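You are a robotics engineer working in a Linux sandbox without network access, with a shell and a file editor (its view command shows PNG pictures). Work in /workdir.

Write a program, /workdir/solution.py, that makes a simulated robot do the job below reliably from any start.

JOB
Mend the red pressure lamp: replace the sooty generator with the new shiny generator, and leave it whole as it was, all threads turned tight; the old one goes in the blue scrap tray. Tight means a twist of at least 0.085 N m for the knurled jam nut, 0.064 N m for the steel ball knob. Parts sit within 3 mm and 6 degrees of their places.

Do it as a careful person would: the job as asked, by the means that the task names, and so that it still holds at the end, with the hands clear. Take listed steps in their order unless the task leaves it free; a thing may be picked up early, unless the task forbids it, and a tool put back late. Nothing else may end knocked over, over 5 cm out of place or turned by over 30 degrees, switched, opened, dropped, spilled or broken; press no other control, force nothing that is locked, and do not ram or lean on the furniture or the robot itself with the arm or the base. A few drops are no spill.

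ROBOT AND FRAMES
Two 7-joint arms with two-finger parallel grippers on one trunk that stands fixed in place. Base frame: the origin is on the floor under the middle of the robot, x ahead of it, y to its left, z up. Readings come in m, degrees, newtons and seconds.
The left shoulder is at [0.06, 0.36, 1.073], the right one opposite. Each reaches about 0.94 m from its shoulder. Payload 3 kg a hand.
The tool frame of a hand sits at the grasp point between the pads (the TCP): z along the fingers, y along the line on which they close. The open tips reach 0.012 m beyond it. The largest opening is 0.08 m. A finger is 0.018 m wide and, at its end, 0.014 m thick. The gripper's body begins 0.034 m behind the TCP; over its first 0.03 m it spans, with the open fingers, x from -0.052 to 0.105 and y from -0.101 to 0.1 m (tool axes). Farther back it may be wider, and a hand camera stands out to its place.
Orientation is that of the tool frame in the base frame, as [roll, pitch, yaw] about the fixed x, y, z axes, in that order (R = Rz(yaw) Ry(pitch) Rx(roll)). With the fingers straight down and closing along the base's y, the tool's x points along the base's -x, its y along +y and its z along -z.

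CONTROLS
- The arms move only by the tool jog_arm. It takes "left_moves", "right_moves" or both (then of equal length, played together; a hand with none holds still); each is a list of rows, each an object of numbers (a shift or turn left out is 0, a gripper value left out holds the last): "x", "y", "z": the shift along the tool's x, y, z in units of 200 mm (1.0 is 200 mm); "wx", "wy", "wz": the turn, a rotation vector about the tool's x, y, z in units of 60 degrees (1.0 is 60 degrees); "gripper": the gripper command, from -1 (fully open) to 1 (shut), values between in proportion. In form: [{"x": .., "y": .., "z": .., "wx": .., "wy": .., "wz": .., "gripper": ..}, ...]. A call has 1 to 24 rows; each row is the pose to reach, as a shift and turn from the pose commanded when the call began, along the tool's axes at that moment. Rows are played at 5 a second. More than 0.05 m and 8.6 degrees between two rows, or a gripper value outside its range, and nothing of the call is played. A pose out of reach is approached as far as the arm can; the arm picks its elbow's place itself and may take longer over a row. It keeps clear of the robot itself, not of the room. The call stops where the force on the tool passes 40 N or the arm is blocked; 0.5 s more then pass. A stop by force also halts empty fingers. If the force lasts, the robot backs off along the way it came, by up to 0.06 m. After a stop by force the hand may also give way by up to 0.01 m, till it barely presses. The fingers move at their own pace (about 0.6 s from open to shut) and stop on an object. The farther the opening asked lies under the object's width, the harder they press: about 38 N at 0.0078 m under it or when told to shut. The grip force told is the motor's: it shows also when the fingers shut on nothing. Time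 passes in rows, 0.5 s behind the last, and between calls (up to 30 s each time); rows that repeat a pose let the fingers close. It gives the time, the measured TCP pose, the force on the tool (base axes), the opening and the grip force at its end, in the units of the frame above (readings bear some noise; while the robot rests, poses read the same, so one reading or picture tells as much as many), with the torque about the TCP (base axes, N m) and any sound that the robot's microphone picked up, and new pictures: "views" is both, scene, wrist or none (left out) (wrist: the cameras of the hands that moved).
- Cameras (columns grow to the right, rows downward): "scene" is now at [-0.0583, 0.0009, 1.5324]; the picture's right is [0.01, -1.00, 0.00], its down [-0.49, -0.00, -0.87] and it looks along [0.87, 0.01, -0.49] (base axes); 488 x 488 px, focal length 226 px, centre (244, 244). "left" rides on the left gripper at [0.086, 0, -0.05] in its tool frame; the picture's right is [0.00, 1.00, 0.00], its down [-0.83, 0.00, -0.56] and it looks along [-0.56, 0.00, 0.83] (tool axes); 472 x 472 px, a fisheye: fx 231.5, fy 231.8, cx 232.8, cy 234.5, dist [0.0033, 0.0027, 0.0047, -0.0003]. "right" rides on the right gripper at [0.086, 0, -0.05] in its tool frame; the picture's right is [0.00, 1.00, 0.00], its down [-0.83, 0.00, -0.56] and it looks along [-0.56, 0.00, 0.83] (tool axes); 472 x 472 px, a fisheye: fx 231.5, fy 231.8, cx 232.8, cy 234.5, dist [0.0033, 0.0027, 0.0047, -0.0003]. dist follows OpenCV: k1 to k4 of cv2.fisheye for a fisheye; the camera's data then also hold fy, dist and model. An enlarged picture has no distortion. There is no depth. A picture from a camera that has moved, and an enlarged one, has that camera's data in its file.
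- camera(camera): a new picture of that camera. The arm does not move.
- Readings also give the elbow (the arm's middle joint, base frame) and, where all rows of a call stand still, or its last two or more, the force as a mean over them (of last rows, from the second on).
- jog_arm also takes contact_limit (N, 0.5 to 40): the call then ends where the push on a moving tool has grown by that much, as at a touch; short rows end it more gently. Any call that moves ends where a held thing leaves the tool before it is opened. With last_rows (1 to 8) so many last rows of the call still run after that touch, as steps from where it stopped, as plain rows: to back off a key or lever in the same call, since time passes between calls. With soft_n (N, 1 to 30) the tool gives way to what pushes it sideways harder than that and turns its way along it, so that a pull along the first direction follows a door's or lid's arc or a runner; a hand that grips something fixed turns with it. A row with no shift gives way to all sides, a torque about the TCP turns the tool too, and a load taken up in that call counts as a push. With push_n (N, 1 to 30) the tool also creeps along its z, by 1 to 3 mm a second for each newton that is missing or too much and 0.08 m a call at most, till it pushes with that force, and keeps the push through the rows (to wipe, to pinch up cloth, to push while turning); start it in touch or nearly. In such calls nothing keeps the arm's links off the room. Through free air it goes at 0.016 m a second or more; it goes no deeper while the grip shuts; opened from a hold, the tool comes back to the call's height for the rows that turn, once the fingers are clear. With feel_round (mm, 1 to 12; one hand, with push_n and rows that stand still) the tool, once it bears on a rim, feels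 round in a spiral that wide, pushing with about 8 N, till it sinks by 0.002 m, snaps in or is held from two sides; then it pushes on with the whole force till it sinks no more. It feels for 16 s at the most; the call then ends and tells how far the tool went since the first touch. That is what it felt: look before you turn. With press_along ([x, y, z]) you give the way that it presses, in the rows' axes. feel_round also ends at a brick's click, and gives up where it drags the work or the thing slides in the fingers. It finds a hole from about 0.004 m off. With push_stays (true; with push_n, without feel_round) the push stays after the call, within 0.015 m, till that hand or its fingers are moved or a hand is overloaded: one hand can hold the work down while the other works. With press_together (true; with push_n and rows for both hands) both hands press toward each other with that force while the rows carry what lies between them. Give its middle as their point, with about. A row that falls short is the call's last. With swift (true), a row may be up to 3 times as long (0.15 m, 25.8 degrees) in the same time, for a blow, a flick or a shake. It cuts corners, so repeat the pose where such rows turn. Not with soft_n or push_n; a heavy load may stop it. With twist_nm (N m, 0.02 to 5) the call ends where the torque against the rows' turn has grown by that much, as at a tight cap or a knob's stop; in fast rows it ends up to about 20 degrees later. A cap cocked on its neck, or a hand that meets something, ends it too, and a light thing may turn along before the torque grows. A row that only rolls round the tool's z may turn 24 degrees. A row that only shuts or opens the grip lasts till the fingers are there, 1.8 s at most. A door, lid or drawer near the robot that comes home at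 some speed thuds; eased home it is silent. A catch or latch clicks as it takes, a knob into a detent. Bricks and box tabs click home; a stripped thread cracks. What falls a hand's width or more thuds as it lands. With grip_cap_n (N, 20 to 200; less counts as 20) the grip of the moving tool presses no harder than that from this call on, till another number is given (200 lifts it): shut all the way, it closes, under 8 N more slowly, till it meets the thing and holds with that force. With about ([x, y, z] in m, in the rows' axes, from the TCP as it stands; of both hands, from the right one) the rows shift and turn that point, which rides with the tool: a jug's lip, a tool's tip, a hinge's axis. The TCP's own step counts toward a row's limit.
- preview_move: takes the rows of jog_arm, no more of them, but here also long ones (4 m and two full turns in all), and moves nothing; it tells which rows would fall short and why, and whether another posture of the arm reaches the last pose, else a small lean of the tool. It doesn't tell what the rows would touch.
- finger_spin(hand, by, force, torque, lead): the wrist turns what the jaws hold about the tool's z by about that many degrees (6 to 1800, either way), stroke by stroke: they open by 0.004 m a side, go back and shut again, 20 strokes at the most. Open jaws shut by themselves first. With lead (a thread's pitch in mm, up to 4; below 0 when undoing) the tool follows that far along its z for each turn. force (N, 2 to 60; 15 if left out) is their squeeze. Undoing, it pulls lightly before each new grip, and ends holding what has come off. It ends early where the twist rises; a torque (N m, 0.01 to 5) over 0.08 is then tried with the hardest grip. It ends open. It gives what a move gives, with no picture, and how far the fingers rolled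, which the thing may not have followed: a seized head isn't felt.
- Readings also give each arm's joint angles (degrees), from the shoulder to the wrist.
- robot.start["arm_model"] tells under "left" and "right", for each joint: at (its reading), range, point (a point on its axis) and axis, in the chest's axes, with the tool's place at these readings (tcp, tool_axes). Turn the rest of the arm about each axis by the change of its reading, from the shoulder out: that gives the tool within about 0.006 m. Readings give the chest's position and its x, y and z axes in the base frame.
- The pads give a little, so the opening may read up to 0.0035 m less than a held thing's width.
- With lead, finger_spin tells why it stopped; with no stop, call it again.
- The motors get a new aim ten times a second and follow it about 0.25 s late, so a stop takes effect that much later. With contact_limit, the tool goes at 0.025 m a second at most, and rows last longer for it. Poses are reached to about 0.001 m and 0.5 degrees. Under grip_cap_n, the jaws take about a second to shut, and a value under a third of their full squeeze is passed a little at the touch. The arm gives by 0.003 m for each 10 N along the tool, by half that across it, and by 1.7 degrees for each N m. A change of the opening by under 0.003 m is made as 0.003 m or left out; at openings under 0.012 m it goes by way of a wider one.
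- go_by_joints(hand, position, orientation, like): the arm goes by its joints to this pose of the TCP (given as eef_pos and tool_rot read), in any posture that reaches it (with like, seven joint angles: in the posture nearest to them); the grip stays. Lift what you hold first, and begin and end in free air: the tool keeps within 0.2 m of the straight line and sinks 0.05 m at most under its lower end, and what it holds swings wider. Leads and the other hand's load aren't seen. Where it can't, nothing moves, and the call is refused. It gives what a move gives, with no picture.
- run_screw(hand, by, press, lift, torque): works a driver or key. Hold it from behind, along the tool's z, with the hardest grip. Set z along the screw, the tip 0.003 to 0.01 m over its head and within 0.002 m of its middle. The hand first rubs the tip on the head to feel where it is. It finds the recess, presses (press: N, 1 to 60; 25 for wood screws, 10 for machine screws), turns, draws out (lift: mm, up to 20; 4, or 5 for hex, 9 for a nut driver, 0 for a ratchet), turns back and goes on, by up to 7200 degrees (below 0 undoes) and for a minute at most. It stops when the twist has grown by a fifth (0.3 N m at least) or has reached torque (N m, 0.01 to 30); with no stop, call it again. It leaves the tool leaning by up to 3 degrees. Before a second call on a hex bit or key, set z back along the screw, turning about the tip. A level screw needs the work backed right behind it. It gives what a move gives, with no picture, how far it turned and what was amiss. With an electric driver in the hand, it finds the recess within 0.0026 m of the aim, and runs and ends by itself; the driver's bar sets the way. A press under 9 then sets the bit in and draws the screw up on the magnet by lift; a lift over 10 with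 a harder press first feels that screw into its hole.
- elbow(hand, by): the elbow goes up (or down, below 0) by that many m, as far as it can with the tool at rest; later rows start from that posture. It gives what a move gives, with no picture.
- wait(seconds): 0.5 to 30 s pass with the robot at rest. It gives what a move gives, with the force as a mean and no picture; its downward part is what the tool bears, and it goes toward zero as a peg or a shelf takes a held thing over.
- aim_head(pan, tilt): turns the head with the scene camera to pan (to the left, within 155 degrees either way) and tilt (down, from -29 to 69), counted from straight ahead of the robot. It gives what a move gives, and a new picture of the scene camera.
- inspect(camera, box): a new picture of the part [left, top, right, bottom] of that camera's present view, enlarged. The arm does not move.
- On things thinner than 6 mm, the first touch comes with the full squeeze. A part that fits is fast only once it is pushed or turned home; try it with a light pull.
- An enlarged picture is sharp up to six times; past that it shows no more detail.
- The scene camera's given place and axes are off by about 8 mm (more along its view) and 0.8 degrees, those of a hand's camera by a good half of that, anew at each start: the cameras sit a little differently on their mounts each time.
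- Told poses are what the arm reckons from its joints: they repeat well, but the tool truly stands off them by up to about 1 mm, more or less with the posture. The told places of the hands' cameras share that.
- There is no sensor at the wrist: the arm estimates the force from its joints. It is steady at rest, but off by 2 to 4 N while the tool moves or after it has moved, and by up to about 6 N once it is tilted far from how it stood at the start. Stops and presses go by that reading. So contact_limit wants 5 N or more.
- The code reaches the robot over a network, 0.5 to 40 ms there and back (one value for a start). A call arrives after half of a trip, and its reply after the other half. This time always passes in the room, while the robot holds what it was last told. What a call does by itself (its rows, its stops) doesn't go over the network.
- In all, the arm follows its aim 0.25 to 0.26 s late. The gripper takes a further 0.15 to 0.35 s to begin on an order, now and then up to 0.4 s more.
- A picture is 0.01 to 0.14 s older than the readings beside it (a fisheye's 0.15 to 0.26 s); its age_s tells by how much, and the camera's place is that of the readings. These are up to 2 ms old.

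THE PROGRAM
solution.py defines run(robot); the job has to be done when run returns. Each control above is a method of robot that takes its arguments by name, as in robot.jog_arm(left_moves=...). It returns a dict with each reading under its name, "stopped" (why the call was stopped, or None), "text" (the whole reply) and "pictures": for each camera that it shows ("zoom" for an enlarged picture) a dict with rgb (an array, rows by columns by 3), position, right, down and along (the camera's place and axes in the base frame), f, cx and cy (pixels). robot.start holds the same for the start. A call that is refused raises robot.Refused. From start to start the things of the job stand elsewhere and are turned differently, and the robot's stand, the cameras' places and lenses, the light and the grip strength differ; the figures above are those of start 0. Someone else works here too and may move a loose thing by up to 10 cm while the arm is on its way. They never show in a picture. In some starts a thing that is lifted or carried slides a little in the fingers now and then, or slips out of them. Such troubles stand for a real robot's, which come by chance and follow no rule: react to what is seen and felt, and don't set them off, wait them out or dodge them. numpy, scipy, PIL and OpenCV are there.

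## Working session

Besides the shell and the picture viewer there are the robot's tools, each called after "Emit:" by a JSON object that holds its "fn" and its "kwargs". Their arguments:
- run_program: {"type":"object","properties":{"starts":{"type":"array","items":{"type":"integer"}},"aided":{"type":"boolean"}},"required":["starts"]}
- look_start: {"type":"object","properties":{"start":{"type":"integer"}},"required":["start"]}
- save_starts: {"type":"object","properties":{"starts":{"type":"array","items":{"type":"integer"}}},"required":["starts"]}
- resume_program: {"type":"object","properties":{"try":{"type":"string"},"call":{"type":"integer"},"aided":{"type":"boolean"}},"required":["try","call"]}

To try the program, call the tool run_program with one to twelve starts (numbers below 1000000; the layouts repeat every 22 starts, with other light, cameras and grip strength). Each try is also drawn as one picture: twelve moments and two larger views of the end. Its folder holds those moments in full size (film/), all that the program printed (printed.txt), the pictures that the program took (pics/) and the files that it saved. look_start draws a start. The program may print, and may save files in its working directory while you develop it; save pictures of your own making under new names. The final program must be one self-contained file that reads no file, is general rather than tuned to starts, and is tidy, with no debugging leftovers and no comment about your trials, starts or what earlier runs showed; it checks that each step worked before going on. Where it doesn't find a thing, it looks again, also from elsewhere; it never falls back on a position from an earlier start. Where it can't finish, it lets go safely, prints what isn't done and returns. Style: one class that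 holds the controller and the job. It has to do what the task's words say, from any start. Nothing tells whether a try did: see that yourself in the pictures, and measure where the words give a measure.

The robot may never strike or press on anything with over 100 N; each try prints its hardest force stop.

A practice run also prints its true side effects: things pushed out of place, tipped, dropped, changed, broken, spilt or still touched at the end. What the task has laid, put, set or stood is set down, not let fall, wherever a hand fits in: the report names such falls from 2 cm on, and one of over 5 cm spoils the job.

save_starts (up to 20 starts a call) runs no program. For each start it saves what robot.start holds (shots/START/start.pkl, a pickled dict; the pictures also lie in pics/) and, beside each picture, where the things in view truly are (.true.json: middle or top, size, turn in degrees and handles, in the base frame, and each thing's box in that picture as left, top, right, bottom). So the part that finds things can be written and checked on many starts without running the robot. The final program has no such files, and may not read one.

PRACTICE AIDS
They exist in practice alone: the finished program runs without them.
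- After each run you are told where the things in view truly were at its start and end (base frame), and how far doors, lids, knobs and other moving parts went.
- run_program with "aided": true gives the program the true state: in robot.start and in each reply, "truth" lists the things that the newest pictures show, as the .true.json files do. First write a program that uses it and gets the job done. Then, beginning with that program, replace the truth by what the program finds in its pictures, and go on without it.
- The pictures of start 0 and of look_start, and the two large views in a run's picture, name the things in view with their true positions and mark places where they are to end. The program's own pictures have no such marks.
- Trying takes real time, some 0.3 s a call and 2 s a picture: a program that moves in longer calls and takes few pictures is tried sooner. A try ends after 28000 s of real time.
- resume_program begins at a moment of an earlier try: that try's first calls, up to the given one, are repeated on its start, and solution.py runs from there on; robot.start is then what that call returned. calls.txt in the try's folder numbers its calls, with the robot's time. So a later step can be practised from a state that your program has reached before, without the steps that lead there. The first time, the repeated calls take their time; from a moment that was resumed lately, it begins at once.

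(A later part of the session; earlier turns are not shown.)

```bash
cd /workdir; sed -n 900,1350p dev/final.py
```

```text
    def park(self, yaw, entry=.025, landmark=None):
        self.put(self.parking, yaw, entry, landmark)
        self.release()

    # ------------------------------------------------------------ threads and the snap

    def spin(self, by, **options):
        """Turns what is between the fingers with the wrist. Returns why it stopped, or ''."""
        yaw, joint = self.aims['left'][0], self.now['left_joint angles'][6]
        reply = self.call('finger_spin', hand='left', by=by, lead=float(np.sign(by) * THREAD_PITCH * 1000), **options)
        self.aims['left'] = self.heading('left', yaw + self.now['left_joint angles'][6] - joint), 0
        return reply['stopped'] or ''

    def is_on_thread(self, name):
        return self.places[name][2] < self.mouth(name)[2] - .002

    def comes_free(self, name):
        """Grips a part that has been unscrewed and tries it with a light pull. Lets go if it is still caught."""
        point = self.tcp()
        self.grasp(name)
        if self.rise(.008, step=.002, contact_limit=6):
            return True
        self.move(point)
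        self.open_fingers()
        return False

    def unscrew_knob(self):
        loose = not self.is_on_thread('knob')
        for _ in range(6):
            if loose or 'come off' in self.spin(-1080):
                self.places['knob'] = level(self.places['knob'], self.tcp()[2] - PARTS['knob'].grip)
                if self.comes_free('knob'):
                    return
            loose = False
        raise RuntimeError('the knob does not come off')

    def nut_yaws(self):
        """The ends of a stroke on the nut, on the side where the wrist never comes straight."""
        first = bearing(self.places['stub'] - SHOULDERS['left']) + 17 - 180
        return first, first + STROKE

    def track_lamp(self):
        """Notes how the lamp has turned about the nut. Returns by how much."""
        before, stub = self.lamp_yaw(), self.places['stub']
        self.find('gallery', .015)
        self.places['stub'] = stub
        return abs(wrap(self.lamp_yaw() - before))

    def unscrew_nut(self):
        """The generator stands in the way of the palm, so the tilted hand turns the nut from the side."""
        nut, (first, last) = PARTS['nut'], self.nut_yaws()
        point, lead = self.tcp() - .001 * UP, THREAD_PITCH * 1.25 * STROKE / 360
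        self.places['stub'] = level(self.places['nut'], self.board[2])
        for strokes in (22 * self.is_on_thread('nut'), 3, 3, 3):
            for _ in range(strokes):
                self.move(point, first, turn=8.3)
                self.grip(0, force=20)
                point[2] = min(point[2] + lead, self.mouth('nut')[2] + nut.grip)
                self.move(point, last, turn=7.3)
                self.grip(nut.opening)
            self.track_lamp()
            self.places['nut'] = self.mouth('nut')
            self.move(self.mouth('nut') + nut.grip * UP)
            if self.comes_free('nut'):
                return
        raise RuntimeError('the nut does not come off')

    def twist(self, angle, within):
        """Turns the nut clockwise while pressing the lamp down. Returns whether it resisted within some angle."""
        path = [(.0035, 0), (.007, 0), (.007, 0)] + [(.007, turn) for turn in np.linspace(0, angle, 9)[1:]]
        down, (yaw, tilt) = self.tool().T @ -UP, self.aims['left']
        rows = [jog_row(depth * down, turn * down) for depth, turn in path + [(.007, angle), (0, angle)]]
        resisted = not self.jog(rows, twist_nm=.25)
        self.aims['left'] = self.heading('left', yaw), tilt
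        return resisted and yaw - self.aims['left'][0] < within

    def twists_tight(self):
        """Twists the nut on. It is tight if it resists and then twice more at once, or if it takes the lamp along."""
        return self.twist(STROKE / 3, STROKE) and self.twist(12, 8) and self.twist(12, 8) or self.track_lamp() > 12

    def screw_nut(self):
        """Runs the nut most of the way down with quick strokes, and the rest with twists that feel for its end."""
        nut, (first, last) = PARTS['nut'], self.nut_yaws()
        point, lead = self.mouth('nut') + (nut.grip - .001) * UP, THREAD_PITCH * 1.25 * STROKE / 360
        self.places['nut'] = self.seat('nut')
        for _ in range(16):
            self.move(point, last, turn=8.3)
            self.grip(0, force=20)
            point -= lead * UP
            self.move(point - .0007 * UP, first, turn=7.3)
            self.grip(nut.opening)
        self.track_lamp()
        for _ in range(14):
            self.move(level(point, self.seat('nut')[2] + nut.grip), last, turn=8.3)
            self.grip(0)
            tight = any(self.twists_tight() for _ in range(3))
            self.grip(nut.opening)
            if tight:
                return
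        raise RuntimeError('the nut does not tighten')

    def pull_burner(self):
        """Pulls the burner out of its snap while the right hand holds the lamp down."""
        self.grasp('burner')
        point = self.on_lamp(-.014, -.037, .130)
        try:
            self.move(point - .08 * toward(40) + .025 * UP, 40, 60, 'right', opening=0)
            self.move(point + .009 * UP, hand='right', contact_limit=7)
            if self.move(point - .008 * UP, hand='right', step=.002, contact_limit=5):
                raise RuntimeError("the right hand does not feel the lamp's deck")
            self.rise(-.003, 'right')
            self.rise(.012, step=.002)
        finally:
            self.rest_right()

    def push_burner(self):
        """Pushes the held burner down, ever harder, and eases off if that fails. Returns whether it has snapped in."""
        down = (self.tool().T @ -UP).tolist()
        return any('snap' in self.call('jog_arm', left_moves=[{'x': 0}] * 14, push_n=force, press_along=down)['text']
                   for force in (26, 28, 30, 6))

    # ------------------------------------------------------------ the steps of the job

    def survey(self):
        """Finds the lamp, measures the camera's mount on its hood, and finds how the board lies."""
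        self.move(RIGHT_REST, 40, 30, 'right')
        for y in (.15, 0, .3):
            self.move(np.array([.55, y, LOOKOUT]), 0, 15)
            overview = self.look(np.array([.7, y, .9]), .8)
            closer = [self.look(eye + way, .4) for eye, way in red_patches(overview, self.mount)]
            guess = find_hood(closer, self.mount)
            if guess is not None:
                self.move(level(guess, LOOKOUT))
                hood = find_hood([self.look(guess, .25)], self.mount)
                if hood is not None and np.linalg.norm(hood - guess) < .025:
                    break
        else:
            raise RuntimeError('the red lamp is nowhere to be seen')
        self.board = self.calibrate(hood) - PARTS['hood'].seat * UP
        board = locate(overview, MODELS['board'], self.board, [.015, .015, 0, 0, 0, 45], self.mount)[0]
        if board.support < MODELS['board']['least']:
            raise RuntimeError('the repair board is not under the lamp')
        self.board_yaw = self.burner_yaw = bearing(board.turn[:, 0])
        self.places = dict(gallery=self.board, stud=self.board, stub=self.on_board(-STUB_RADIUS, 0, 0),
                           block=self.on_board(*BLOCK))
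        self.places.update({name: self.seat(name) for name in PARTS})
        self.places['new generator'] = self.parking('new generator')
        self.tray = find_tray(overview, self.board[2] + TRAY_RIM)

    def calibrate(self, hood):
        """Finds the mount with which pictures from all round agree on the hood's place, and returns that place."""
        shape, views, feet = MODELS['hood'], [], []
        for yaw, tilt, place in CALIBRATION_POSES:
            self.move(hood + place, yaw, tilt)
            view = self.look(hood + shape['middle'] * UP, shape['size'])
            fit = locate(view, shape, hood, [.02] * 3, self.mount)[0]
            if fit.support > shape['least']:
                views.append(view)
                feet.append(fit.foot)
                hood = np.mean(feet, axis=0)
        if len(views) < 5:
            raise RuntimeError('the hood is not seen from enough sides')
        equations = np.vstack([np.hstack([np.eye(3), -view['tool']]) for view in views])
        hood, shift = np.linalg.lstsq(equations, np.concatenate(feet), rcond=None)[0].reshape(2, 3)
        state = np.r_[hood, 0, 0, 0, self.mount[:3] + shift, self.mount[3:]]
        state = refine(views, shape, state, state, np.repeat([.01, 0, .01, 1], 3), (6, 4, 3, 2, 1.5, 1.5))
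        self.mount = state[6:]
        return state[:3]

    def remove_knob(self):
        self.take('knob', 0)
        self.park(self.board_yaw - 75)

    def remove_hood(self):
        self.take('hood', self.board_yaw - 45)
        self.park(self.board_yaw - 70)

    def measure_lamp_yaw(self):
        """The burner shows how the lamp is turned, and so where the parts under it are."""
        self.travel(self.seat('burner') + .18 * UP, self.board_yaw)
        self.spot('burner')
        self.places['stub'] = self.places['gallery'] - STUB_RADIUS * toward(self.burner_yaw)
        self.places.update({name: self.seat(name) for name in ('cup', 'nut', 'old generator')})

    def remove_globe(self):
        self.take('globe', self.lamp_yaw() - 140, -45)
        self.park(self.board_yaw - 150, .04, 'block')

    def lead_burner(self, place, yaw):
        """Takes the burner between the socket and the block, low and round the generator."""
        height = self.board[2] + .141
        self.lift(height)
        turned = self.aims['left'][0] + wrap(yaw - bearing((self.tool() @ self.held['left'].turn)[:, 0]))
        self.carry(self.on_lamp(.03, .03, .141), turned, step=.02)
        self.carry(level(place('burner'), height), step=.02)
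        self.burner_yaw = yaw

    def remove_burner(self):
        self.take('burner', self.burner_yaw)
        self.lead_burner(self.parking, self.board_yaw)
        self.set_down(self.parking, .05, 'block')
        self.release()

    def remove_cup(self):
        if not self.held['left']:
            self.travel(self.seat('cup') + .09 * UP, self.lamp_yaw())
            self.spot('gallery')
            if apart(self.places['cup'], self.seat('cup')) < .01:
                self.places['cup'] = self.seat('cup')
        self.take('cup', self.lamp_yaw())
        self.park(self.lamp_yaw() + 25)

    def remove_nut(self):
        self.take('nut', self.nut_yaws()[0], -45)
        self.park(self.lamp_yaw() - 120)

    def draw_generator(self, name):
        """The right hand draws the generator out of the lamp from the side."""
        self.places[name] = self.seat(name)
        self.rest_left()
        point = self.grip_point(name, 50)
        self.move(point - .07 * toward(50) + .028 * UP, 50, 60, 'right', opening=.03)
        self.move(point - .03 * toward(50) + .003 * UP, 50, 70, 'right')
        self.move(point, hand='right')
        self.grasp(name, 'right')
        self.rise(.04, 'right', step=.005)
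        self.move(point - .13 * toward(60) + .05 * UP, hand='right')

    def see(self, finder, point, size=.25):
        """What a finder makes of the right hand's picture of a point."""
        return finder(self.look(point, size, 'right'), self.board[2] + (TRAY_RIM if finder is find_tray else .003))

    def look_round(self, finder):
        """What a finder first makes of the right hand's pictures from some places over the board, or None."""
        for place in ((-.06, -.19, .24), (0, -.25, .3), (-.03, -.12, .3)):
            self.move(level(self.tcp('right'), max(self.tcp('right')[2], self.board[2] + .2)), hand='right')
            self.move(self.on_board(*place), 40, 0, 'right')
            found = self.see(finder, level(self.tcp('right'), self.board[2]), .45)
            if found:
                return found
        return None

    def look_for_tray(self):
        self.tray = self.look_round(find_tray)
        if not self.tray:
            raise RuntimeError('the blue tray is nowhere to be seen')
        return self.tray

    def rod_pose(self, name, rod):
        """TCP and yaw at which the right hand has most room to grip the lying generator from above."""
        poses = [(level(rod.middle + along * toward(yaw), self.board[2] + .013), yaw)
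                 for yaw in (wrap(rod.yaw), wrap(rod.yaw + 180)) if RIGHT_YAWS[0] < yaw < RIGHT_YAWS[1]
                 for along in (0, .011, -.011, .022, -.022, .033, -.033)]
        rooms = [self.room('right', point, leaned('right', point, attitude(yaw, 0)), .02, name) - 1e-5 * abs(yaw - 30)
                 - .1 * apart(point, rod.middle) for point, yaw in poses]
        if max(rooms) < -MARGIN:
            raise RuntimeError(f'the hand has no room round the {name}')
        return poses[np.argmax(rooms)]

    def pick_up_generator(self, name, rod):
        """The right hand takes the generator from where it lies on the board."""
        point, yaw = self.rod_pose(name, rod)
        self.move(level(point, self.board[2] + .2), yaw, 0, 'right', opening=.02)
        self.move(point + .1 * UP, hand='right')
        expected, rod = rod, self.see(find_rod, rod.middle, .15)
        if not rod or apart(rod.middle, expected.middle) > .015:
            raise RuntimeError(f'the {name} does not stay in one place')
        point += rod.middle - expected.middle
        self.move(point + .01 * UP, hand='right', contact_limit=8)
        self.move(point - .005 * UP, hand='right', step=.002, contact_limit=5)
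        if self.tcp('right')[2] > point[2] + .004:
            raise RuntimeError(f'something is in the way of the {name}')
        self.move(level(point, max(point[2], self.tcp('right')[2])), hand='right')
        self.places[name] = rod.middle - ROD_SIDES[1] / 2 * toward(yaw)
        self.grasp(name, 'right')
        self.rise(.03, 'right', step=.005)

    def recover_generator(self, name):
        """Gets the generator that has been lost back into the right hand, unless it is seen in the tray."""
        self.rest_left()
        tray, rod = self.look_for_tray(), self.look_round(find_rod)
        if rod and apart(rod.middle, tray.middle) > TRAY_SIDES[0] / 2:
            return self.pick_up_generator(name, rod)
        if not rod:
            self.rest_right()
            self.places[name] = self.seat(name)
            self.travel(self.seat(name) + .14 * UP, self.lamp_yaw())
            if not self.find(name):
                raise RuntimeError(f'the {name} is neither in the lamp nor seen on the board')
            self.draw_generator(name)

    def scrap_generator(self):
        name = 'old generator'
        if not self.held['right']:
            (self.recover_generator if name in self.lost else self.draw_generator)(name)
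        if self.held['right']:
            self.lay_in_tray(name)
        del self.places[name]
        self.rest_right()

    def tray_pose(self, tray):
        """TCP and yaw at which the right hand has most room to lay the generator along the tray's middle."""
        yaws = [30 + wrap(2 * (tray.yaw - 30)) / 2 + turn for turn in (0, 15, -15, 30, -30, -180, -165, -195)]
        along = np.linalg.norm(self.held['right'].foot) - ROD_SIDES[1] / 2
        poses = [(tray.middle + (along + shift) * toward(yaw), yaw, 2e-5 * abs(yaw - yaws[0]) + .1 * abs(shift))
                 for yaw in yaws if yaw > RIGHT_YAWS[0] for shift in (0, -.008, .008)]
        return max(poses, key=lambda pose: self.room('right', pose[0], attitude(pose[1], -12), .02) - pose[2])[:2]

    def lay_in_tray(self, name):
        """Lays the generator from the right hand in the tray, and checks that it is seen there."""
        tray = self.look_for_tray()
        for _ in range(4):
            point, yaw = self.tray_pose(tray)
            self.move(point + .15 * UP, yaw, -12, 'right')
            self.move(point + .06 * UP, hand='right')
            expected, tray = tray, self.see(find_tray, tray.middle) or self.look_for_tray()
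            if apart(tray.middle, expected.middle) < .015 and apart(self.tcp('right'), point) < .01:
                break
            self.rise(.09, 'right')
        else:
            raise RuntimeError('the tray does not stay in one place')
        point += tray.middle - expected.middle
        self.move(point + .02 * UP, hand='right', contact_limit=8)
        if not any(not self.move(point - .012 * UP, hand='right', step=.002, contact_limit=5)
                   and self.tcp('right')[2] < point[2] + .01 for _ in range(2)):
            raise RuntimeError("the generator does not reach the tray's floor")
        self.rise(.0015, 'right')
        self.held['right'] = None
        self.grip(.018, 'right')
        self.rise(.13, 'right', step=.02)
        self.tray = self.see(find_tray, tray.middle)
        if not self.tray or self.tray.covered < COVERED:
            self.places[name] = self.ground(point)
            self.lost.add(name)
            raise RuntimeError(f'the {name} is not seen in the tray')

    def fit_generator(self):
        self.take('new generator', 60)
        self.put(self.seat, 60 + self.lamp_yaw() - self.board_yaw, .033, 'stub')
        self.release()

    def fit_nut(self):
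        self.take('nut', self.lamp_yaw() - 120, -45)
        self.put(self.mouth, self.nut_yaws()[1], .087, 'gallery')
        self.open_fingers()
        cup_parked = not self.is_astray('cup')
        self.screw_nut()
        self.confirm('nut', self.seat('nut'))
        self.places['stub'] = level(self.places['nut'], self.board[2])
        self.track_lamp()
        if cup_parked:
            self.places['cup'] = self.parking('cup')
        self.rest_left()

    def fit_cup(self):
        self.take('cup', self.lamp_yaw() + 25)
        self.put(self.seat, self.lamp_yaw(), .063, 'gallery')
        self.release()

    def fit_burner(self):
        """A burner that has not snapped in is kept in the hand for another try, unless it resists a light pull."""
        self.take('burner', self.burner_yaw)
        self.lead_burner(self.mouth, self.lamp_yaw())
        self.set_down(self.mouth, .026, 'gallery')
        snapped = self.push_burner()
        if snapped or not self.rise(.015, step=.002, contact_limit=12):
            self.open_fingers()
            self.jog([jog_row(self.tool().T @ UP * .04, np.zeros(3))])
            self.move(self.seat('burner') + .15 * UP)
            self.confirm('burner', self.seat('burner'))
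        if not snapped:
            raise RuntimeError('the burner does not snap home')
        self.places['stud'] = level(self.places['burner'], self.board[2])

    def fit_globe(self):
        self.take('globe', self.board_yaw - 150, -45)
        self.put(self.seat, self.lamp_yaw() - 140, .04, 'gallery')
        self.release()

    def fit_hood(self):
        self.take('hood', self.board_yaw - 70)
        self.put(self.seat, self.lamp_yaw() - 45, .03)
        self.release()
        self.rest_left()

    def fit_knob(self):
        self.take('knob', self.board_yaw - 75)
        self.put(self.mouth, 0, .014, 'stud')
        self.held['left'] = None
        if not any('twist' in self.spin(1080, torque=.1) for _ in range(5)):
            raise RuntimeError('the knob does not tighten')
        self.confirm('knob', self.seat('knob'))
        self.rest_left()

    # ------------------------------------------------------------ the job

    def recover(self):
        """Opens fingers that are shut on anything but their part, and takes an empty right hand aside."""
        for hand, held in self.held.items():
            if not held and self.now[hand + '_gripper_force'] > 5:
                self.grip(min(self.now[hand + '_opening'] + .011, .08), hand)
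        if self.board is not None and not self.held['right']:
            self.rest_right()

    def let_go(self):
        """Sets down whatever is held, at its parking place or else on what lies beneath, and clears the hands."""
        with suppress(RuntimeError, self.robot.Refused):
            if self.held['left']:
                self.park(self.aims['left'][0])
        for hand in SHOULDERS:
            with suppress(RuntimeError, self.robot.Refused):
                if self.held[hand]:
                    self.move(level(self.tcp(hand), self.board[2]), hand=hand, contact_limit=6)
                    self.open_fingers(hand)
        with suppress(RuntimeError, self.robot.Refused):
            self.recover()
            if self.places:
                self.rest_left()

    def attempt(self, what, step):
        for again in range(4):
            try:
                if again:
                    self.recover()
                step()
                return True
            except (RuntimeError, self.robot.Refused) as trouble:
                print(f'Trying to {what}: {trouble}')
        return False

    def run(self):
        steps = [('find the lamp', self.survey), ('take off the knob', self.remove_knob),
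                 ('take off the hood', self.remove_hood), ('see how the lamp is turned', self.measure_lamp_yaw),
                 ('take off the globe', self.remove_globe), ('pull the burner', self.remove_burner),
                 ('take off the cup', self.remove_cup), ('unscrew the jam nut', self.remove_nut),
                 ('scrap the sooty generator', self.scrap_generator), ('fit the new generator', self.fit_generator),
                 ('tighten the jam nut', self.fit_nut), ('fit the cup', self.fit_cup),
                 ('fit the burner', self.fit_burner), ('fit the globe', self.fit_globe),
                 ('fit the hood', self.fit_hood), ('tighten the knob', self.fit_knob)]
        while steps and self.attempt(*steps[0]):
            del steps[0]
        if steps:
            self.let_go()
        print('Not done: ' + ', '.join(what for what, _ in steps) if steps else 'The lamp is mended.')


def run(robot):
    Mender(robot).run()
```

```bash
cd /workdir; cat dev/rod1.py; cat dev/mock.py; cat dev/faults.py; cat dev/wrap.py; cat tools/build.py
```

```text
from rs import *
def pv(f):
    j=json.load(open(f[:-3]+'json')); j['rgb']=cv2.imread(f)[...,::-1].copy()
    tool=Rotation.from_matrix(np.array([j[a] for a in ('right','down','along')]).T@CAMERA_AXES).as_matrix()
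    return make_view(j,np.array(j['position'])-tool@CAMERA_PLACE,.03,np.zeros(6))
for run in sys.argv[1:]:
    for f in sorted(glob.glob(f'/workdir/runs/{run}/pics/*_zoom.png')):
        v=pv(f); r=find_rod(v,.835)
        if r: print(run,f[-12:-9],'tcp',np.round(v['tcp'],2),'f %.0f'%v['f'],np.round(r.middle[:2],3),round(r.yaw),round(r.misfit*1000,1))
import sys, json, pickle, importlib
import numpy as np
from types import SimpleNamespace as NS
from scipy.spatial.transform import Rotation as Rot
sys.path.insert(0,'/workdir/dev')
import final as F
from final import UP, PARTS, MODELS, rotations, toward, apart, level

F.lean=lambda t:np.degrees(np.arccos(np.clip(t[2,2],-1,1)))
F.foot_height=lambda name,t:0. if F.lean(t)<1 else PARTS[name].radius*np.hypot(t[0,2],t[1,2])-PARTS[name].length*min(t[2,2],0)
for _p in PARTS.values(): _p.length=_p.columns[-1][1]; _p.rights=0
def truth(n):
    T={}
    import glob
    for f in glob.glob(f'/workdir/shots/{n}/pics/*.true.json'):
        for t in json.load(open(f))['things']: T[t['name']]=t
    return T

class Mock:
    class Refused(Exception): pass
    def __init__(s,n,fault=None):
        s.start=pickle.load(open(f'/workdir/shots/{n}/start.pkl','rb'))
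        T=truth(n); s.T=T; s.fault=fault
        s.L=np.array([*T['steel ball knob']['centre'][:2],.832]); s.yaw=T['red lamp fount']['yaw']+90 if 'red lamp fount' in T else 0
        s.byaw=0.
        s.G=s.L-.027*toward(s.yaw)
        s.block=s.L+F.BLOCK
        s.P={k:(s.G if p.base=='stub' else s.L)+p.seat*UP for k,p in PARTS.items()}
        s.P['new generator']=s.L+F.BOARD_PLACES['new generator']
        s.Q={k:np.eye(3) for k in PARTS}
        t=T['scrap']; s.tray=NS(middle=level(t['top'],.85),yaw=t['yaw'],covered=0,misfit=0)
        s.p={h:np.array(s.start[h+'_eef_pos']) for h in F.SHOULDERS}
        s.R={h:Rot.from_euler('xyz',s.start[h+'_tool_rot'],degrees=True).as_matrix() for h in F.SHOULDERS}
        s.op={h:.08 for h in F.SHOULDERS}; s.held={h:None for h in F.SHOULDERS}; s.gf={h:0 for h in F.SHOULDERS}
        s.t=0; s.n=0; s.tw=0; s.rows=[]; s.looks=0; s.fixed={'nut','burner','knob'}; s.strokes=0; s.step=''
    def reply(s,stopped=None,text=''):
        s.n+=1
        r=dict(stopped=stopped,text=text,time_s=s.t)
        for h in s.p:
            r.update({h+'_eef_pos':list(s.p[h]),h+'_tool_rot':list(Rot.from_matrix(s.R[h]).as_euler('xyz',degrees=True)),h+'_opening':s.op[h],h+'_gripper_force':s.gf[h],h+'_ft_force':[0,0,0],h+'_joint angles':[0,0,8,0,0,0,0]})
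        if s.fault: s.fault(s)
        return r
    def floor(s,name,f):
        if F.lean(s.Q[name])>1 or name=='old generator':
            return .832+.115*(apart(f,s.L)<.06)+F.foot_height(name,s.Q[name])
        base=s.G if PARTS[name].base=='stub' else s.L
        if apart(f,base)<.004: return .832+PARTS[name].seat+PARTS[name].proud
        if apart(f,s.L)<.06: return .832+.115
        if name=='burner' and apart(f,s.block)<.004: return .835
        if name=='new generator': return .836
        return .832
    def settle(s,k):
        l=F.lean(s.Q[k]); ax=s.Q[k][:,2]
        if l<max(PARTS[k].rights+1,8): s.Q[k]=np.eye(3)
        elif l>160: s.Q[k]=rotations([0,180,0])
        else: s.Q[k]=rotations(F.bearing(ax)*UP)@rotations([0,90,0])
        if l>1: s.P[k][2]=s.floor(k,s.P[k])
    def gripto(s,h,w):
        if s.held[h]:
            if w>s.op[h]:
                k=s.held[h][0]; s.settle(k)
                if k=='old generator' and h=='right': s.tray.covered=.05; s.laid=s.P[k]+s.Q[k][:,2]*.041-s.tray.middle; s.P[k]=np.array([0,0,0.])
                s.held[h]=None; s.op[h]=w; s.gf[h]=0
            return
        c=[]
        for k,f in s.P.items():
            p=PARTS[k]; ax=s.Q[k][:,2]; t=np.clip((s.p[h]-f)@ax,0,p.length) if ax[2]<.9 else p.grip
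            c.append((np.linalg.norm(f+t*ax+p.beside*toward(F.bearing(s.R[h][:,1])-180)-s.p[h]),k))
        d,k=min(c); wd=PARTS[k].length if abs(s.Q[k][:,2]@s.R[h][:,1])>np.sin(np.arctan2(PARTS[k].length,PARTS[k].width)) else PARTS[k].width
        if d<.012 and w<wd<s.op[h]:
            if 60<F.lean(s.Q[k])<120:
                sk=rotations(F.wrap(2*(F.bearing(s.R[h][:,1])-F.bearing(s.Q[k][:,2])+90*(wd!=PARTS[k].length)))/2*UP); s.Q[k]=sk@s.Q[k]; s.P[k]=s.p[h]+sk@(s.P[k]-s.p[h])
            s.held[h]=(k,s.R[h].T@(s.P[k]-s.p[h]),s.R[h].T@s.Q[k]); s.op[h]=wd; s.gf[h]=30
        else: s.op[h]=max(w,0); s.gf[h]=30 if w<=0 else 0
    def jog_arm(s,left_moves=None,right_moves=None,**k):
        h='left' if left_moves else 'right'; rows=left_moves or right_moves
        assert 1<=len(rows)<=24
        p0,R0=s.p[h].copy(),s.R[h].copy()
        if 'push_n' in k:
            s.P['burner'][2]=.832+.113; s.t+=3; return s.reply(text='heard: snap')
        for r in rows:
            p=p0+R0@np.array([r.get(a,0)*.2 for a in 'xyz']); R=R0@rotations([r.get('w'+a,0)*60 for a in 'xyz'])
            if np.linalg.norm(p-s.p[h])>.05 or np.linalg.norm(F.rotation_vector(R.T@s.R[h]))>8.6: raise s.Refused('row too long %s'%s.step)
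            s.t+=max(.2,np.linalg.norm(p-s.p[h])/.025 if 'contact_limit' in k else 0)
            if 'gripper' in r:
                assert -1<=r['gripper']<=1
                s.gripto(h,(1-r['gripper'])*.04)
            stop=False
            if s.held[h]:
                name,off,q=s.held[h]; f=p+R@off; s.Q[name]=R@q
                if name=='nut' and ('contact_limit' not in k) and apart(f,s.G)<.004 and f[2]<.832+.13:
                    turn=F.rotation_vector(R@s.R[h].T)[2]
                    if 'twist_nm' in k and s.P['nut'][2]<=.832+.1161 and turn<0: return s.reply('the torque grew by the amount asked')
                    s.P['nut'][2]=np.clip(s.P['nut'][2]+turn/360*.0014,.832+.116,.832+.1215)
                    s.held[h]=(name,R.T@(s.P['nut']-p),q)
                else:
                    if F.lean(s.Q[name])<8 and name!='old generator': s.Q[name]=np.eye(3)
                    z=s.floor(name,f)
                    if 'contact_limit' in k and p[2]<s.p[h][2] and f[2]<z: p[2]+=z-f[2]; f[2]=z; stop=True
                    if name=='old generator' and h=='right' and p[2]<.832+.016: p[2]=.832+.016; stop=True
                    s.P[name]=f
            elif h=='right' and 'contact_limit' in k and apart(p,s.L)<.06 and p[2]<.832+.130: p[2]=.832+.130; stop=True
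            s.p[h],s.R[h]=p,R
            s.rows.append((s.step,h,p.copy(),R.copy(),s.op[h],s.held[h],{a:b.copy() for a,b in s.P.items()}))
            if stop: return s.reply('push grew as much as asked')
        s.t+=.5
        return s.reply()
    def wait(s,seconds): s.t+=seconds; return s.reply()
    def go_by_joints(s,**k): return s.reply()
    def finger_spin(s,hand,by,lead,torque=None):
        s.held['left']=None; s.op['left']=.032; s.t+=30
        s.P['knob'][2]=.832+(.266 if by<0 else .26); s.p['left'][2]=s.P['knob'][2]+.015
        return s.reply('it has come off its thread' if by<0 else 'the twist at the wrist rose')
    def inspect(s,camera,box):
        assert 0<=box[0]<box[2]<=472 and 0<=box[1]<box[3]<=472,box
        s.looks+=1; s.n+=1
        A=F.CAMERA_AXES@s.R[camera].T
        return dict(pictures=dict(zoom=dict(rgb=np.zeros((64,64,3),np.uint8),right=A[0],down=A[1],along=A[2],f=100.,cx=32,cy=32)),stopped=None,text='')

def install(m):
    def which(shape): return next(k for k,v in MODELS.items() if v['rings'] is shape['rings'] and v['tint']==shape['tint'])
    def locate(view,shape,foot,spread,mount,budget=0,keep=8,by_tint=False):
        k=which(shape)
        true={'board':m.L,'block':m.block,'gallery':m.L,'stub':m.G,'stud':m.L}.get(k); Q=np.eye(3)
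        if true is None: true=m.P[k]; Q=m.Q[k]
        sp=np.pad(np.array(spread,float),(0,3))[:3]
        mid=true+Q[:,2]*shape['middle']; gm=foot+shape['turn'][:,2]*shape['middle']
        ok=np.all(np.abs(mid-gm)<sp+.005) and abs(F.lean(Q)-F.lean(shape['turn']))<10
        mid=np.where(sp>0,mid,gm) if ok else gm+.001
        turn=rotations((m.byaw if k=='board' else m.yaw)*UP) if not (k=='burner' and m.held['left']) else shape['turn']
        if F.lean(shape['turn'])>1: turn=Q if ok else shape['turn']
        return [NS(foot=mid-turn[:,2]*shape['middle'],middle=mid,turn=turn,support=.8 if ok else .1)]
    F.locate=locate
    F.find_hood=lambda v,mt: m.P['hood']+.003
    F.find_tray=lambda v,z: NS(**vars(m.tray))
    F.has_tint=lambda *a: True
    F.refine=lambda views,shape,state,*a: state

def play(n,fault=None):
    m=Mock(n,fault); install(m); j=F.Mender(m); m.job=j
    at=j.attempt
    def attempt(what,step):
        m.step=what; return at(what,step)
    j.attempt=attempt
    j.run()
    return m

def clear(m):
    out={}
    for step,h,p,R,op,held,P in m.rows[::2]:
        pts=F.arm_points(h,p,R,op)
        cols=[('lamp',m.L+rotations(m.yaw*UP)@[x,y,z],r,0) for x,y,z,r,_ in F.LAMP_BODY]
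        near=[k for k,f in P.items() if np.linalg.norm((f+PARTS[k].grip*UP-p)[:2])<.012+PARTS[k].beside]
        cols+=[(k,f+z*UP,r,f[2]) for k,f in P.items() if k not in near for r,z in PARTS[k].columns]
        g={}
        for k,top,r,lo in cols:
            g[k]=min(g.get(k,9),np.maximum(np.linalg.norm(pts[:,:2]-top[:2],axis=1)-r,pts[:,2]-top[2]).min())
        x,y,z=(pts-m.L).T
        g['card']=np.maximum(np.maximum(.3-y,z-.27),np.abs(x)-.115).min(); g['lantern']=np.maximum(.2-x,z-.3).min()
        if held and held[0]!='old generator':
            k=held[0]; f=P[k]
            for k2,top,r,lo in cols:
                if apart(f,top)>.012 and k2!=k:
                    g['held-'+k2]=min(g.get('held-'+k2,9),max(apart(f,top)-r-PARTS[k].columns[0][0],f[2]-top[2]))
        o=out.setdefault((step,h),{})
        for k,v in g.items(): o[k]=min(o.get(k,9),v)
        y=R[:,1]; lean=np.degrees(np.arcsin(abs(y[2]))); tilt=np.degrees(np.arccos(np.clip(-R[2,2],-1,1)))
        if held and h=='left':
            o['lean']=min(o.get('lean',0),-min(abs(tilt),max(abs(tilt-45),lean))/1000)
    return out

if __name__=='__main__':
    for n in map(int,sys.argv[1:]):
        m=play(n); print(n,m.L,'calls',m.n,'looks',m.looks,'t',round(m.t))
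        for k,o in clear(m).items():
            b={a:round(v*1000) for a,v in o.items() if v<.012 and not (a=='lean' and v>-.001)}
            if b: print('   ',k,b)
import sys; sys.path.insert(0,'dev')
from mock import *
def mover(name,step,d):
    def f(m):
        if not getattr(m,'done',0) and m.step==step and apart(m.p['left'],m.P[name])<.07 and m.p['left'][2]-m.P[name][2]-PARTS[name].grip<.09:
            m.done=1; m.P[name]=m.P[name]+d; print('  moved',name,m.P[name]-m.L)
    return f
def slip(name,step,z):
    def f(m):
        if not getattr(m,'done',0) and m.step==step and m.held['left'] and z(m.P[name]-m.L):
            m.done=1; m.held['left']=None; m.op['left']=0; m.P[name][2]=m.floor(name,m.P[name]); print('  slipped',name,m.P[name]-m.L)
    return f
def drop(name,step,z,to,lean,yaw):
    def f(m):
        h='right' if name=='old generator' else 'left'
        if not getattr(m,'done',0) and m.step==step and m.held[h] and m.P[name][2]-m.L[2]>z:
            m.done=1; m.held[h]=None; m.op[h]=0; m.Q[name]=rotations(yaw*UP)@rotations([0,lean,0]); m.P[name]=m.L+[*to,0]-m.Q[name][:,2]*PARTS[name].length/2; m.P[name][2]=m.floor(name,m.P[name]); print('  dropped',name,to,lean,yaw)
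    return f
def play2(n,c):
    m=play(n,c)
    print('   calls',m.n,{k:np.round((v-m.L)*1000).astype(int).tolist() for k,v in m.P.items() if k!='old generator' and np.linalg.norm(v-(m.G if PARTS[k].base=='stub' else m.L)-PARTS[k].seat*UP)>.002})
cases=[mover('knob','tighten the knob',[.05,-.01,0]),mover('hood','fit the hood',[.06,-.03,0]),mover('nut','tighten the jam nut',[-.05,-.06,-.115]),
 mover('cup','fit the cup',[.03,.07,-.115]),mover('cup','fit the cup',[-.02,.03,0]),mover('globe','fit the globe',[0,-.04,0]),mover('burner','fit the burner',[0,-.05,-.003]),mover('new generator','fit the new generator',[.05,.02,0]),
 slip('knob','take off the knob',lambda f:f[1]>.08),slip('hood','take off the hood',lambda f:f[2]>.22),slip('globe','take off the globe',lambda f:f[2]>.13),slip('burner','pull the burner',lambda f:f[2]>.13),
 slip('cup','take off the cup',lambda f:f[2]>.16),slip('nut','unscrew the jam nut',lambda f:f[2]>.14),slip('new generator','fit the new generator',lambda f:f[2]>.01),
 slip('nut','tighten the jam nut',lambda f:f[2]>.13),slip('cup','fit the cup',lambda f:f[2]>.13),slip('burner','fit the burner',lambda f:f[2]>.02),slip('globe','fit the globe',lambda f:f[2]>.02),slip('hood','fit the hood',lambda f:f[2]>.02),slip('knob','tighten the knob',lambda f:f[2]>.02)]
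def slipr(m):
    if not getattr(m,'done',0) and m.held['right'] and m.P['old generator'][2]-m.L[2]>.125:
        m.done=1; m.held['right']=None; m.op['right']=0; m.P['old generator'][2]=m.L[2]+.116; m.Q['old generator']=np.eye(3); print('  slipped old')
cases+=[slipr,drop('nut','tighten the jam nut',.2,(-.027,-.12),90,56),drop('old generator','scrap the sooty generator',.15,(-.03,-.09),90,56)]
if __name__=='__main__':
    for c in cases: play2(3,c)


# ---- development logging
import pickle as _pickle, copy as _copy, traceback as _tb, time as _time
_RESUME = {}
_NAMES = {'knob': 'steel ball knob', 'hood': 'red enamel hood', 'globe': 'dusty glass globe', 'burner': 'tarnished burner', 'cup': 'preheater cup',
          'nut': 'knurled jam nut', 'old generator': 'sooty generator', 'new generator': 'shiny generator', 'gallery': 'red lamp fount', 'board': 'red lamp fount',
          'stud': 'tarnished burner', 'stub': 'red lamp fount'}
_D = SimpleNamespace(n=0, pic=0, T={}, fresh=set(), lines=[], states=[], job=None, fits=[], best=[])


def lean(turn):
    return np.degrees(np.arccos(np.clip(turn[2, 2], -1, 1)))


def _say(*a):
    _D.lines.append(' '.join(str(x) for x in a))


def _mm(v):
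    return np.round(np.asarray(v) * 1000, 1).tolist()


def _rel(p):
    return _mm(p - _D.job.board) if _D.job.board is not None else _mm(p)


def _foot(name):
    t = _D.T.get(_NAMES.get(name))
    if not t or _NAMES[name] not in _D.fresh or 'foot_top_z' not in t:
        return None
    p = np.array([*t['centre'][:2], t['foot_top_z'][0]])
    if name in ('burner', 'stud'):
        p += .0127 * toward(t['yaw'] + 90)
    if name == 'stub':
        p -= .027 * toward(t['yaw'] + 90)
    if name in ('stud', 'stub', 'gallery', 'board'):
        p[2] = .832
    return p


_call0 = Mender.call


def _call(self, control, **k):
    try:
        r = _call0(self, control, **k)
    except Exception as e:
        _say('REFUSED', control, e)
        raise
    _D.n += 1
    if control == 'inspect':
        _D.pic += 1
    if r.get('truth') and control == 'inspect':
        _D.fresh = {t['name'] for t in r['truth']}
        _D.T.update({t['name']: t for t in r['truth']})
    h = 'right' if 'right_moves' in k else 'left'
    if control not in ('inspect', 'wait'):
        n = self.now
        _say(_D.n, n['time_s'], control[:4], h[0], len(k.get(h + '_moves', [])), {a: b for a, b in k.items() if 'moves' not in a and a not in ('position', 'orientation', 'like', 'hand')} or '',
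             _rel(self.tcp(h)), round(self.heading(h)), 'F', np.round(n[h + '_ft_force']).astype(int).tolist(), 'op', round(n[h + '_opening'] * 1000, 1), round(n[h + '_gripper_force']),
             'q', np.round(n[h + '_joint angles']).astype(int).tolist(), 'STOP ' + r['stopped'][:150] if r['stopped'] else '')
    for l in r['text'].split('\n'):
        if 'heard' in l or 'reach' in l or 'left the' in l or 'short' in l:
            _say('   !!', _D.n, l[:200])
    return r


Mender.call = _call
_locate0 = locate


def locate(view, shape, foot, spread, mount, *a):
    fits = _locate0(view, shape, foot, spread, mount, *a)
    if not fits:
        return fits
    name = next(k for k, v in MODELS.items() if v['rings'] is shape['rings'] and v['tint'] == shape['tint'])
    t, f = _foot(name), fits[0]
    _D.best.append((round(float(f.support), 2), round(float(f.foot[2]), 2)))
    if _D.job.board is not None or len(a) == 0:
        held = bool(_D.job.held['left'] and _D.job.held['left'].name == name)
        _say('   see', _D.n, 'pic', _D.pic, name, 'held' * held, _rel(f.foot), 'sup %.2f' % f.support, 'lean %.0f az %.0f' % (lean(f.turn), bearing(f.turn[:, 2])) if lean(f.turn) > 9 else '', 'moved', _mm(f.foot - foot), 'yaw %.1f' % bearing(f.turn[:, 0]) if name in ('burner', 'board') else '',
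             *(('err', _mm(f.foot - t), 'true yaw', round(_D.T[_NAMES[name]]['yaw'] + 90, 1), 'tilt', _D.T[_NAMES[name]].get('tilt')) if t is not None else ()))
        _D.fits.append(dict(n=_D.n, pic=_D.pic, name=name, held=held, guess=foot, spread=spread, foot=f.foot, sup=f.support, true=t, mount=mount, tcp=view['tcp'], op=_D.job.now['left_opening'], turn=shape['turn']))
    return fits


_tray0 = find_tray


def find_tray(view, z):
    t = _tray0(view, z)
    _say('   tray', _D.n, 'pic', _D.pic, t and (_rel(t.middle), round(t.yaw), round(t.covered, 3), round(t.misfit, 3)), _D.T.get('scrap'))
    return t


_hood0 = find_hood


def find_hood(views, mount):
    c = _time.process_time(); _D.best = []
    h = _hood0(views, mount)
    _say('   hood', _D.n, len(views), h is not None and _mm(h - _foot('hood')) if _foot('hood') is not None else h, sorted(_D.best)[::-1][:12], 'cpu %.1f' % (_time.process_time() - c))
    return h


_attempt0 = Mender.attempt


def _save(self, what, tag):
    state = {k: _copy.deepcopy(v) for k, v in vars(self).items() if k not in ('robot', 'now', 'lenses')}
    state['lenses'] = {h: dict({k: self.lenses[h][k] for k in ('f', 'cx', 'cy')}, rgb=[0] * len(self.lenses[h]['rgb'])) for h in SHOULDERS}
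    _D.what = what
    _D.states.append(dict(what=what, tag=tag, n=_D.n, t=self.now['time_s'], state=state))


_lift0 = Mender.lift


def _lift(self, height):
    _save(self, _D.what, 'lift')
    _lift0(self, height)


Mender.lift = _lift


def _attempt(self, what, step):
    if _RESUME:
        if what != _RESUME['what'] and not _RESUME.get('on'):
            return True
        _RESUME['on'] = True
    if _STOP and _STOP in what:
        raise SystemError('stop')
    _save(self, what, 'start')
    _say('=====', what, 'call', _D.n, 'cpu %.0f' % _time.process_time())

    def logged():
        try:
            step()
        except Exception as e:
            _say('TROUBLE', repr(e))
            print('   (call %d)' % _D.n)
            _save(self, what, 'trouble')
            raise
    return _attempt0(self, what, logged)


Mender.attempt = _attempt


def run(robot):
    job = _D.job = Mender(robot)
    for saved in _SAVED:
        if abs(saved['t'] - robot.start['time_s']) < .3 and robot.start['time_s'] > 0:
            _RESUME.update(saved)
            vars(job).update(saved['state'])
            _D.n = saved['n']
            exec(_PATCH)
            if saved.get('tag') == 'trouble':
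                job.recover()
            break
    try:
        job.run()
    except SystemError:
        pass
    except Exception:
        print(_tb.format_exc()[-900:])
    finally:
        print('calls', _D.n, 't', job.now['time_s'])
        open('log.txt', 'w').write('\n'.join(_D.lines) + '\n')
        _pickle.dump(dict(states=_D.states, fits=_D.fits), open('log.pkl', 'wb'))


# build.py [run_folder:step-substring[:tag[:index]] ...]  -> solution.py with logging (and resume states)
import sys,pickle,base64,os
saved=[]; E=os.environ
for a in sys.argv[1:]:
    d,w,tag,i=(a.split(':')+['start','0'][len(a.split(':'))-2:])[:4]
    st=[s for s in pickle.load(open(d+'/log.pkl','rb'))['states'] if w in s['what'] and s.get('tag','start')==tag][int(i)]
    if 'AT' in E:
        st['n']=int(E['AT']); st['t']=float(next(l for l in open(d+'/calls.txt') if l.split()[0]==E['AT']).split()[1]); st['tag']='trouble'
    if 'T' in E:
        st['n'],st['t']=int(E['T'].split(':')[0]),float(E['T'].split(':')[1]); st['tag']='lift'
    print(d,st['what'],'call',st['n'],'t',st['t']); saved.append(st)
open('/workdir/solution.py','w').write(open('/workdir/dev/final.py').read()+open('/workdir/dev/wrap.py').read()+(open(E["EXTRA"]).read() if "EXTRA" in E else "")+"_STOP = %r\n_PATCH = %r\n"%(E.get("STOP"),E.get("PATCH",""))+"import base64 as _b\n_SAVED = _pickle.loads(_b.b64decode(%r))\n"%base64.b64encode(pickle.dumps(saved)))
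```

```bash
cd /workdir; cat dev/rs.py | head -30; cat tools/mont.py; ls runs/058_start54/pics | tail -30; python3 tools/mont.py /tmp/m.png 4 400 runs/058_start54/pics/{352,370,379,395,407}_zoom.png runs/043_start16/pics/{341,348}_zoom.png runs/058_start63/pics/343_zoom.png 2>&1 | tail -3
```

```text
import sys,pickle,json,glob,time
sys.path.insert(0,'/workdir/dev')
import numpy as np, cv2, final as F
from final import *
def load(d):
    L=pickle.load(open(d+'/log.pkl','rb'))
    fs=sorted(glob.glob(d+'/pics/*_zoom.png'),key=lambda f:int(f.split('/')[-1].split('_')[0]))
    return L,fs
def view(L,fs,pic):
    r=next(f for f in L['fits'] if f['pic']==pic)
    j=json.load(open(fs[pic-1][:-3]+'json')); j['rgb']=cv2.imread(fs[pic-1])[...,::-1].copy()
    return make_view(j,r['tcp'],r['op'],r['mount'])
def job(L,what):
    class R: start=dict(left_tool_rot=[180,0,180],right_tool_rot=[180,0,180])
    j=Mender(R); vars(j).update([s for s in L['states'] if what in s['what']][0]['state']); return j
if __name__=='__main__':
    L,fs=load('runs/041_start18'); j=job(L,'tighten the jam')
    j.fallen['nut']=np.eye(3)
    for pic in (50,55,60,69):
        v=view(L,fs,pic); j.look=lambda *a:v
        t=time.process_time(); _,fits=j.sight('nut',j.on_board(0,-.06,0),.13,80000); tubes=j.tubes('nut')
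        print(pic,'cpu %.1f'%(time.process_time()-t),[(np.round((f.middle-j.board)*1000).astype(int).tolist(),round(lean(f.turn)),round(bearing(f.turn[:,2])),round(float(f.support),2)) for f in fits if gap(f.middle[None],tubes)>0 and has_tint(v,MODELS['nut'],f,j.mount)][:4])
    for pic in (51,56,61,71):
        v=view(L,fs,pic); j.look=lambda *a:v
        t=time.process_time(); _,fits=j.sight('nut',j.on_board(-.025,-.115,0),.008)
        print(pic,'cpu %.1f'%(time.process_time()-t),[(np.round((f.middle-j.board)*1000).astype(int).tolist(),round(lean(f.turn)),round(bearing(f.turn[:,2])),round(float(f.support),2)) for f in fits][:5])
import sys
from PIL import Image
out=sys.argv[1]; cols=int(sys.argv[2]); fs=sys.argv[3:]
S=488
if fs[0].isdigit(): S=int(fs[0]); fs=fs[1:]
rows=(len(fs)+cols-1)//cols
W=Image.new('RGB',(S*cols,S*rows))
for i,f in enumerate(fs):
    im=Image.open(f).convert("RGB"); im=im.rotate(180) if __import__("os").environ.get("ROT") else im; s=S/max(im.size); im=im.resize((int(im.size[0]*s),int(im.size[1]*s)),Image.LANCZOS)
    W.paste(im,(S*(i%cols),S*(i//cols)))
W.save(out)
408_zoom.json
408_zoom.png
409_zoom.json
409_zoom.png
410_zoom.json
410_zoom.png
411_zoom.json
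411_zoom.png
412_zoom.json
412_zoom.png
413_zoom.json
413_zoom.png
414_zoom.json
414_zoom.png
415_zoom.json
415_zoom.png
416_zoom.json
416_zoom.png
417_zoom.json
417_zoom.png
418_zoom.json
418_zoom.png
419_zoom.json
419_zoom.png
420_zoom.json
420_zoom.png
421_zoom.json
421_zoom.png
422_zoom.json
422_zoom.png
```

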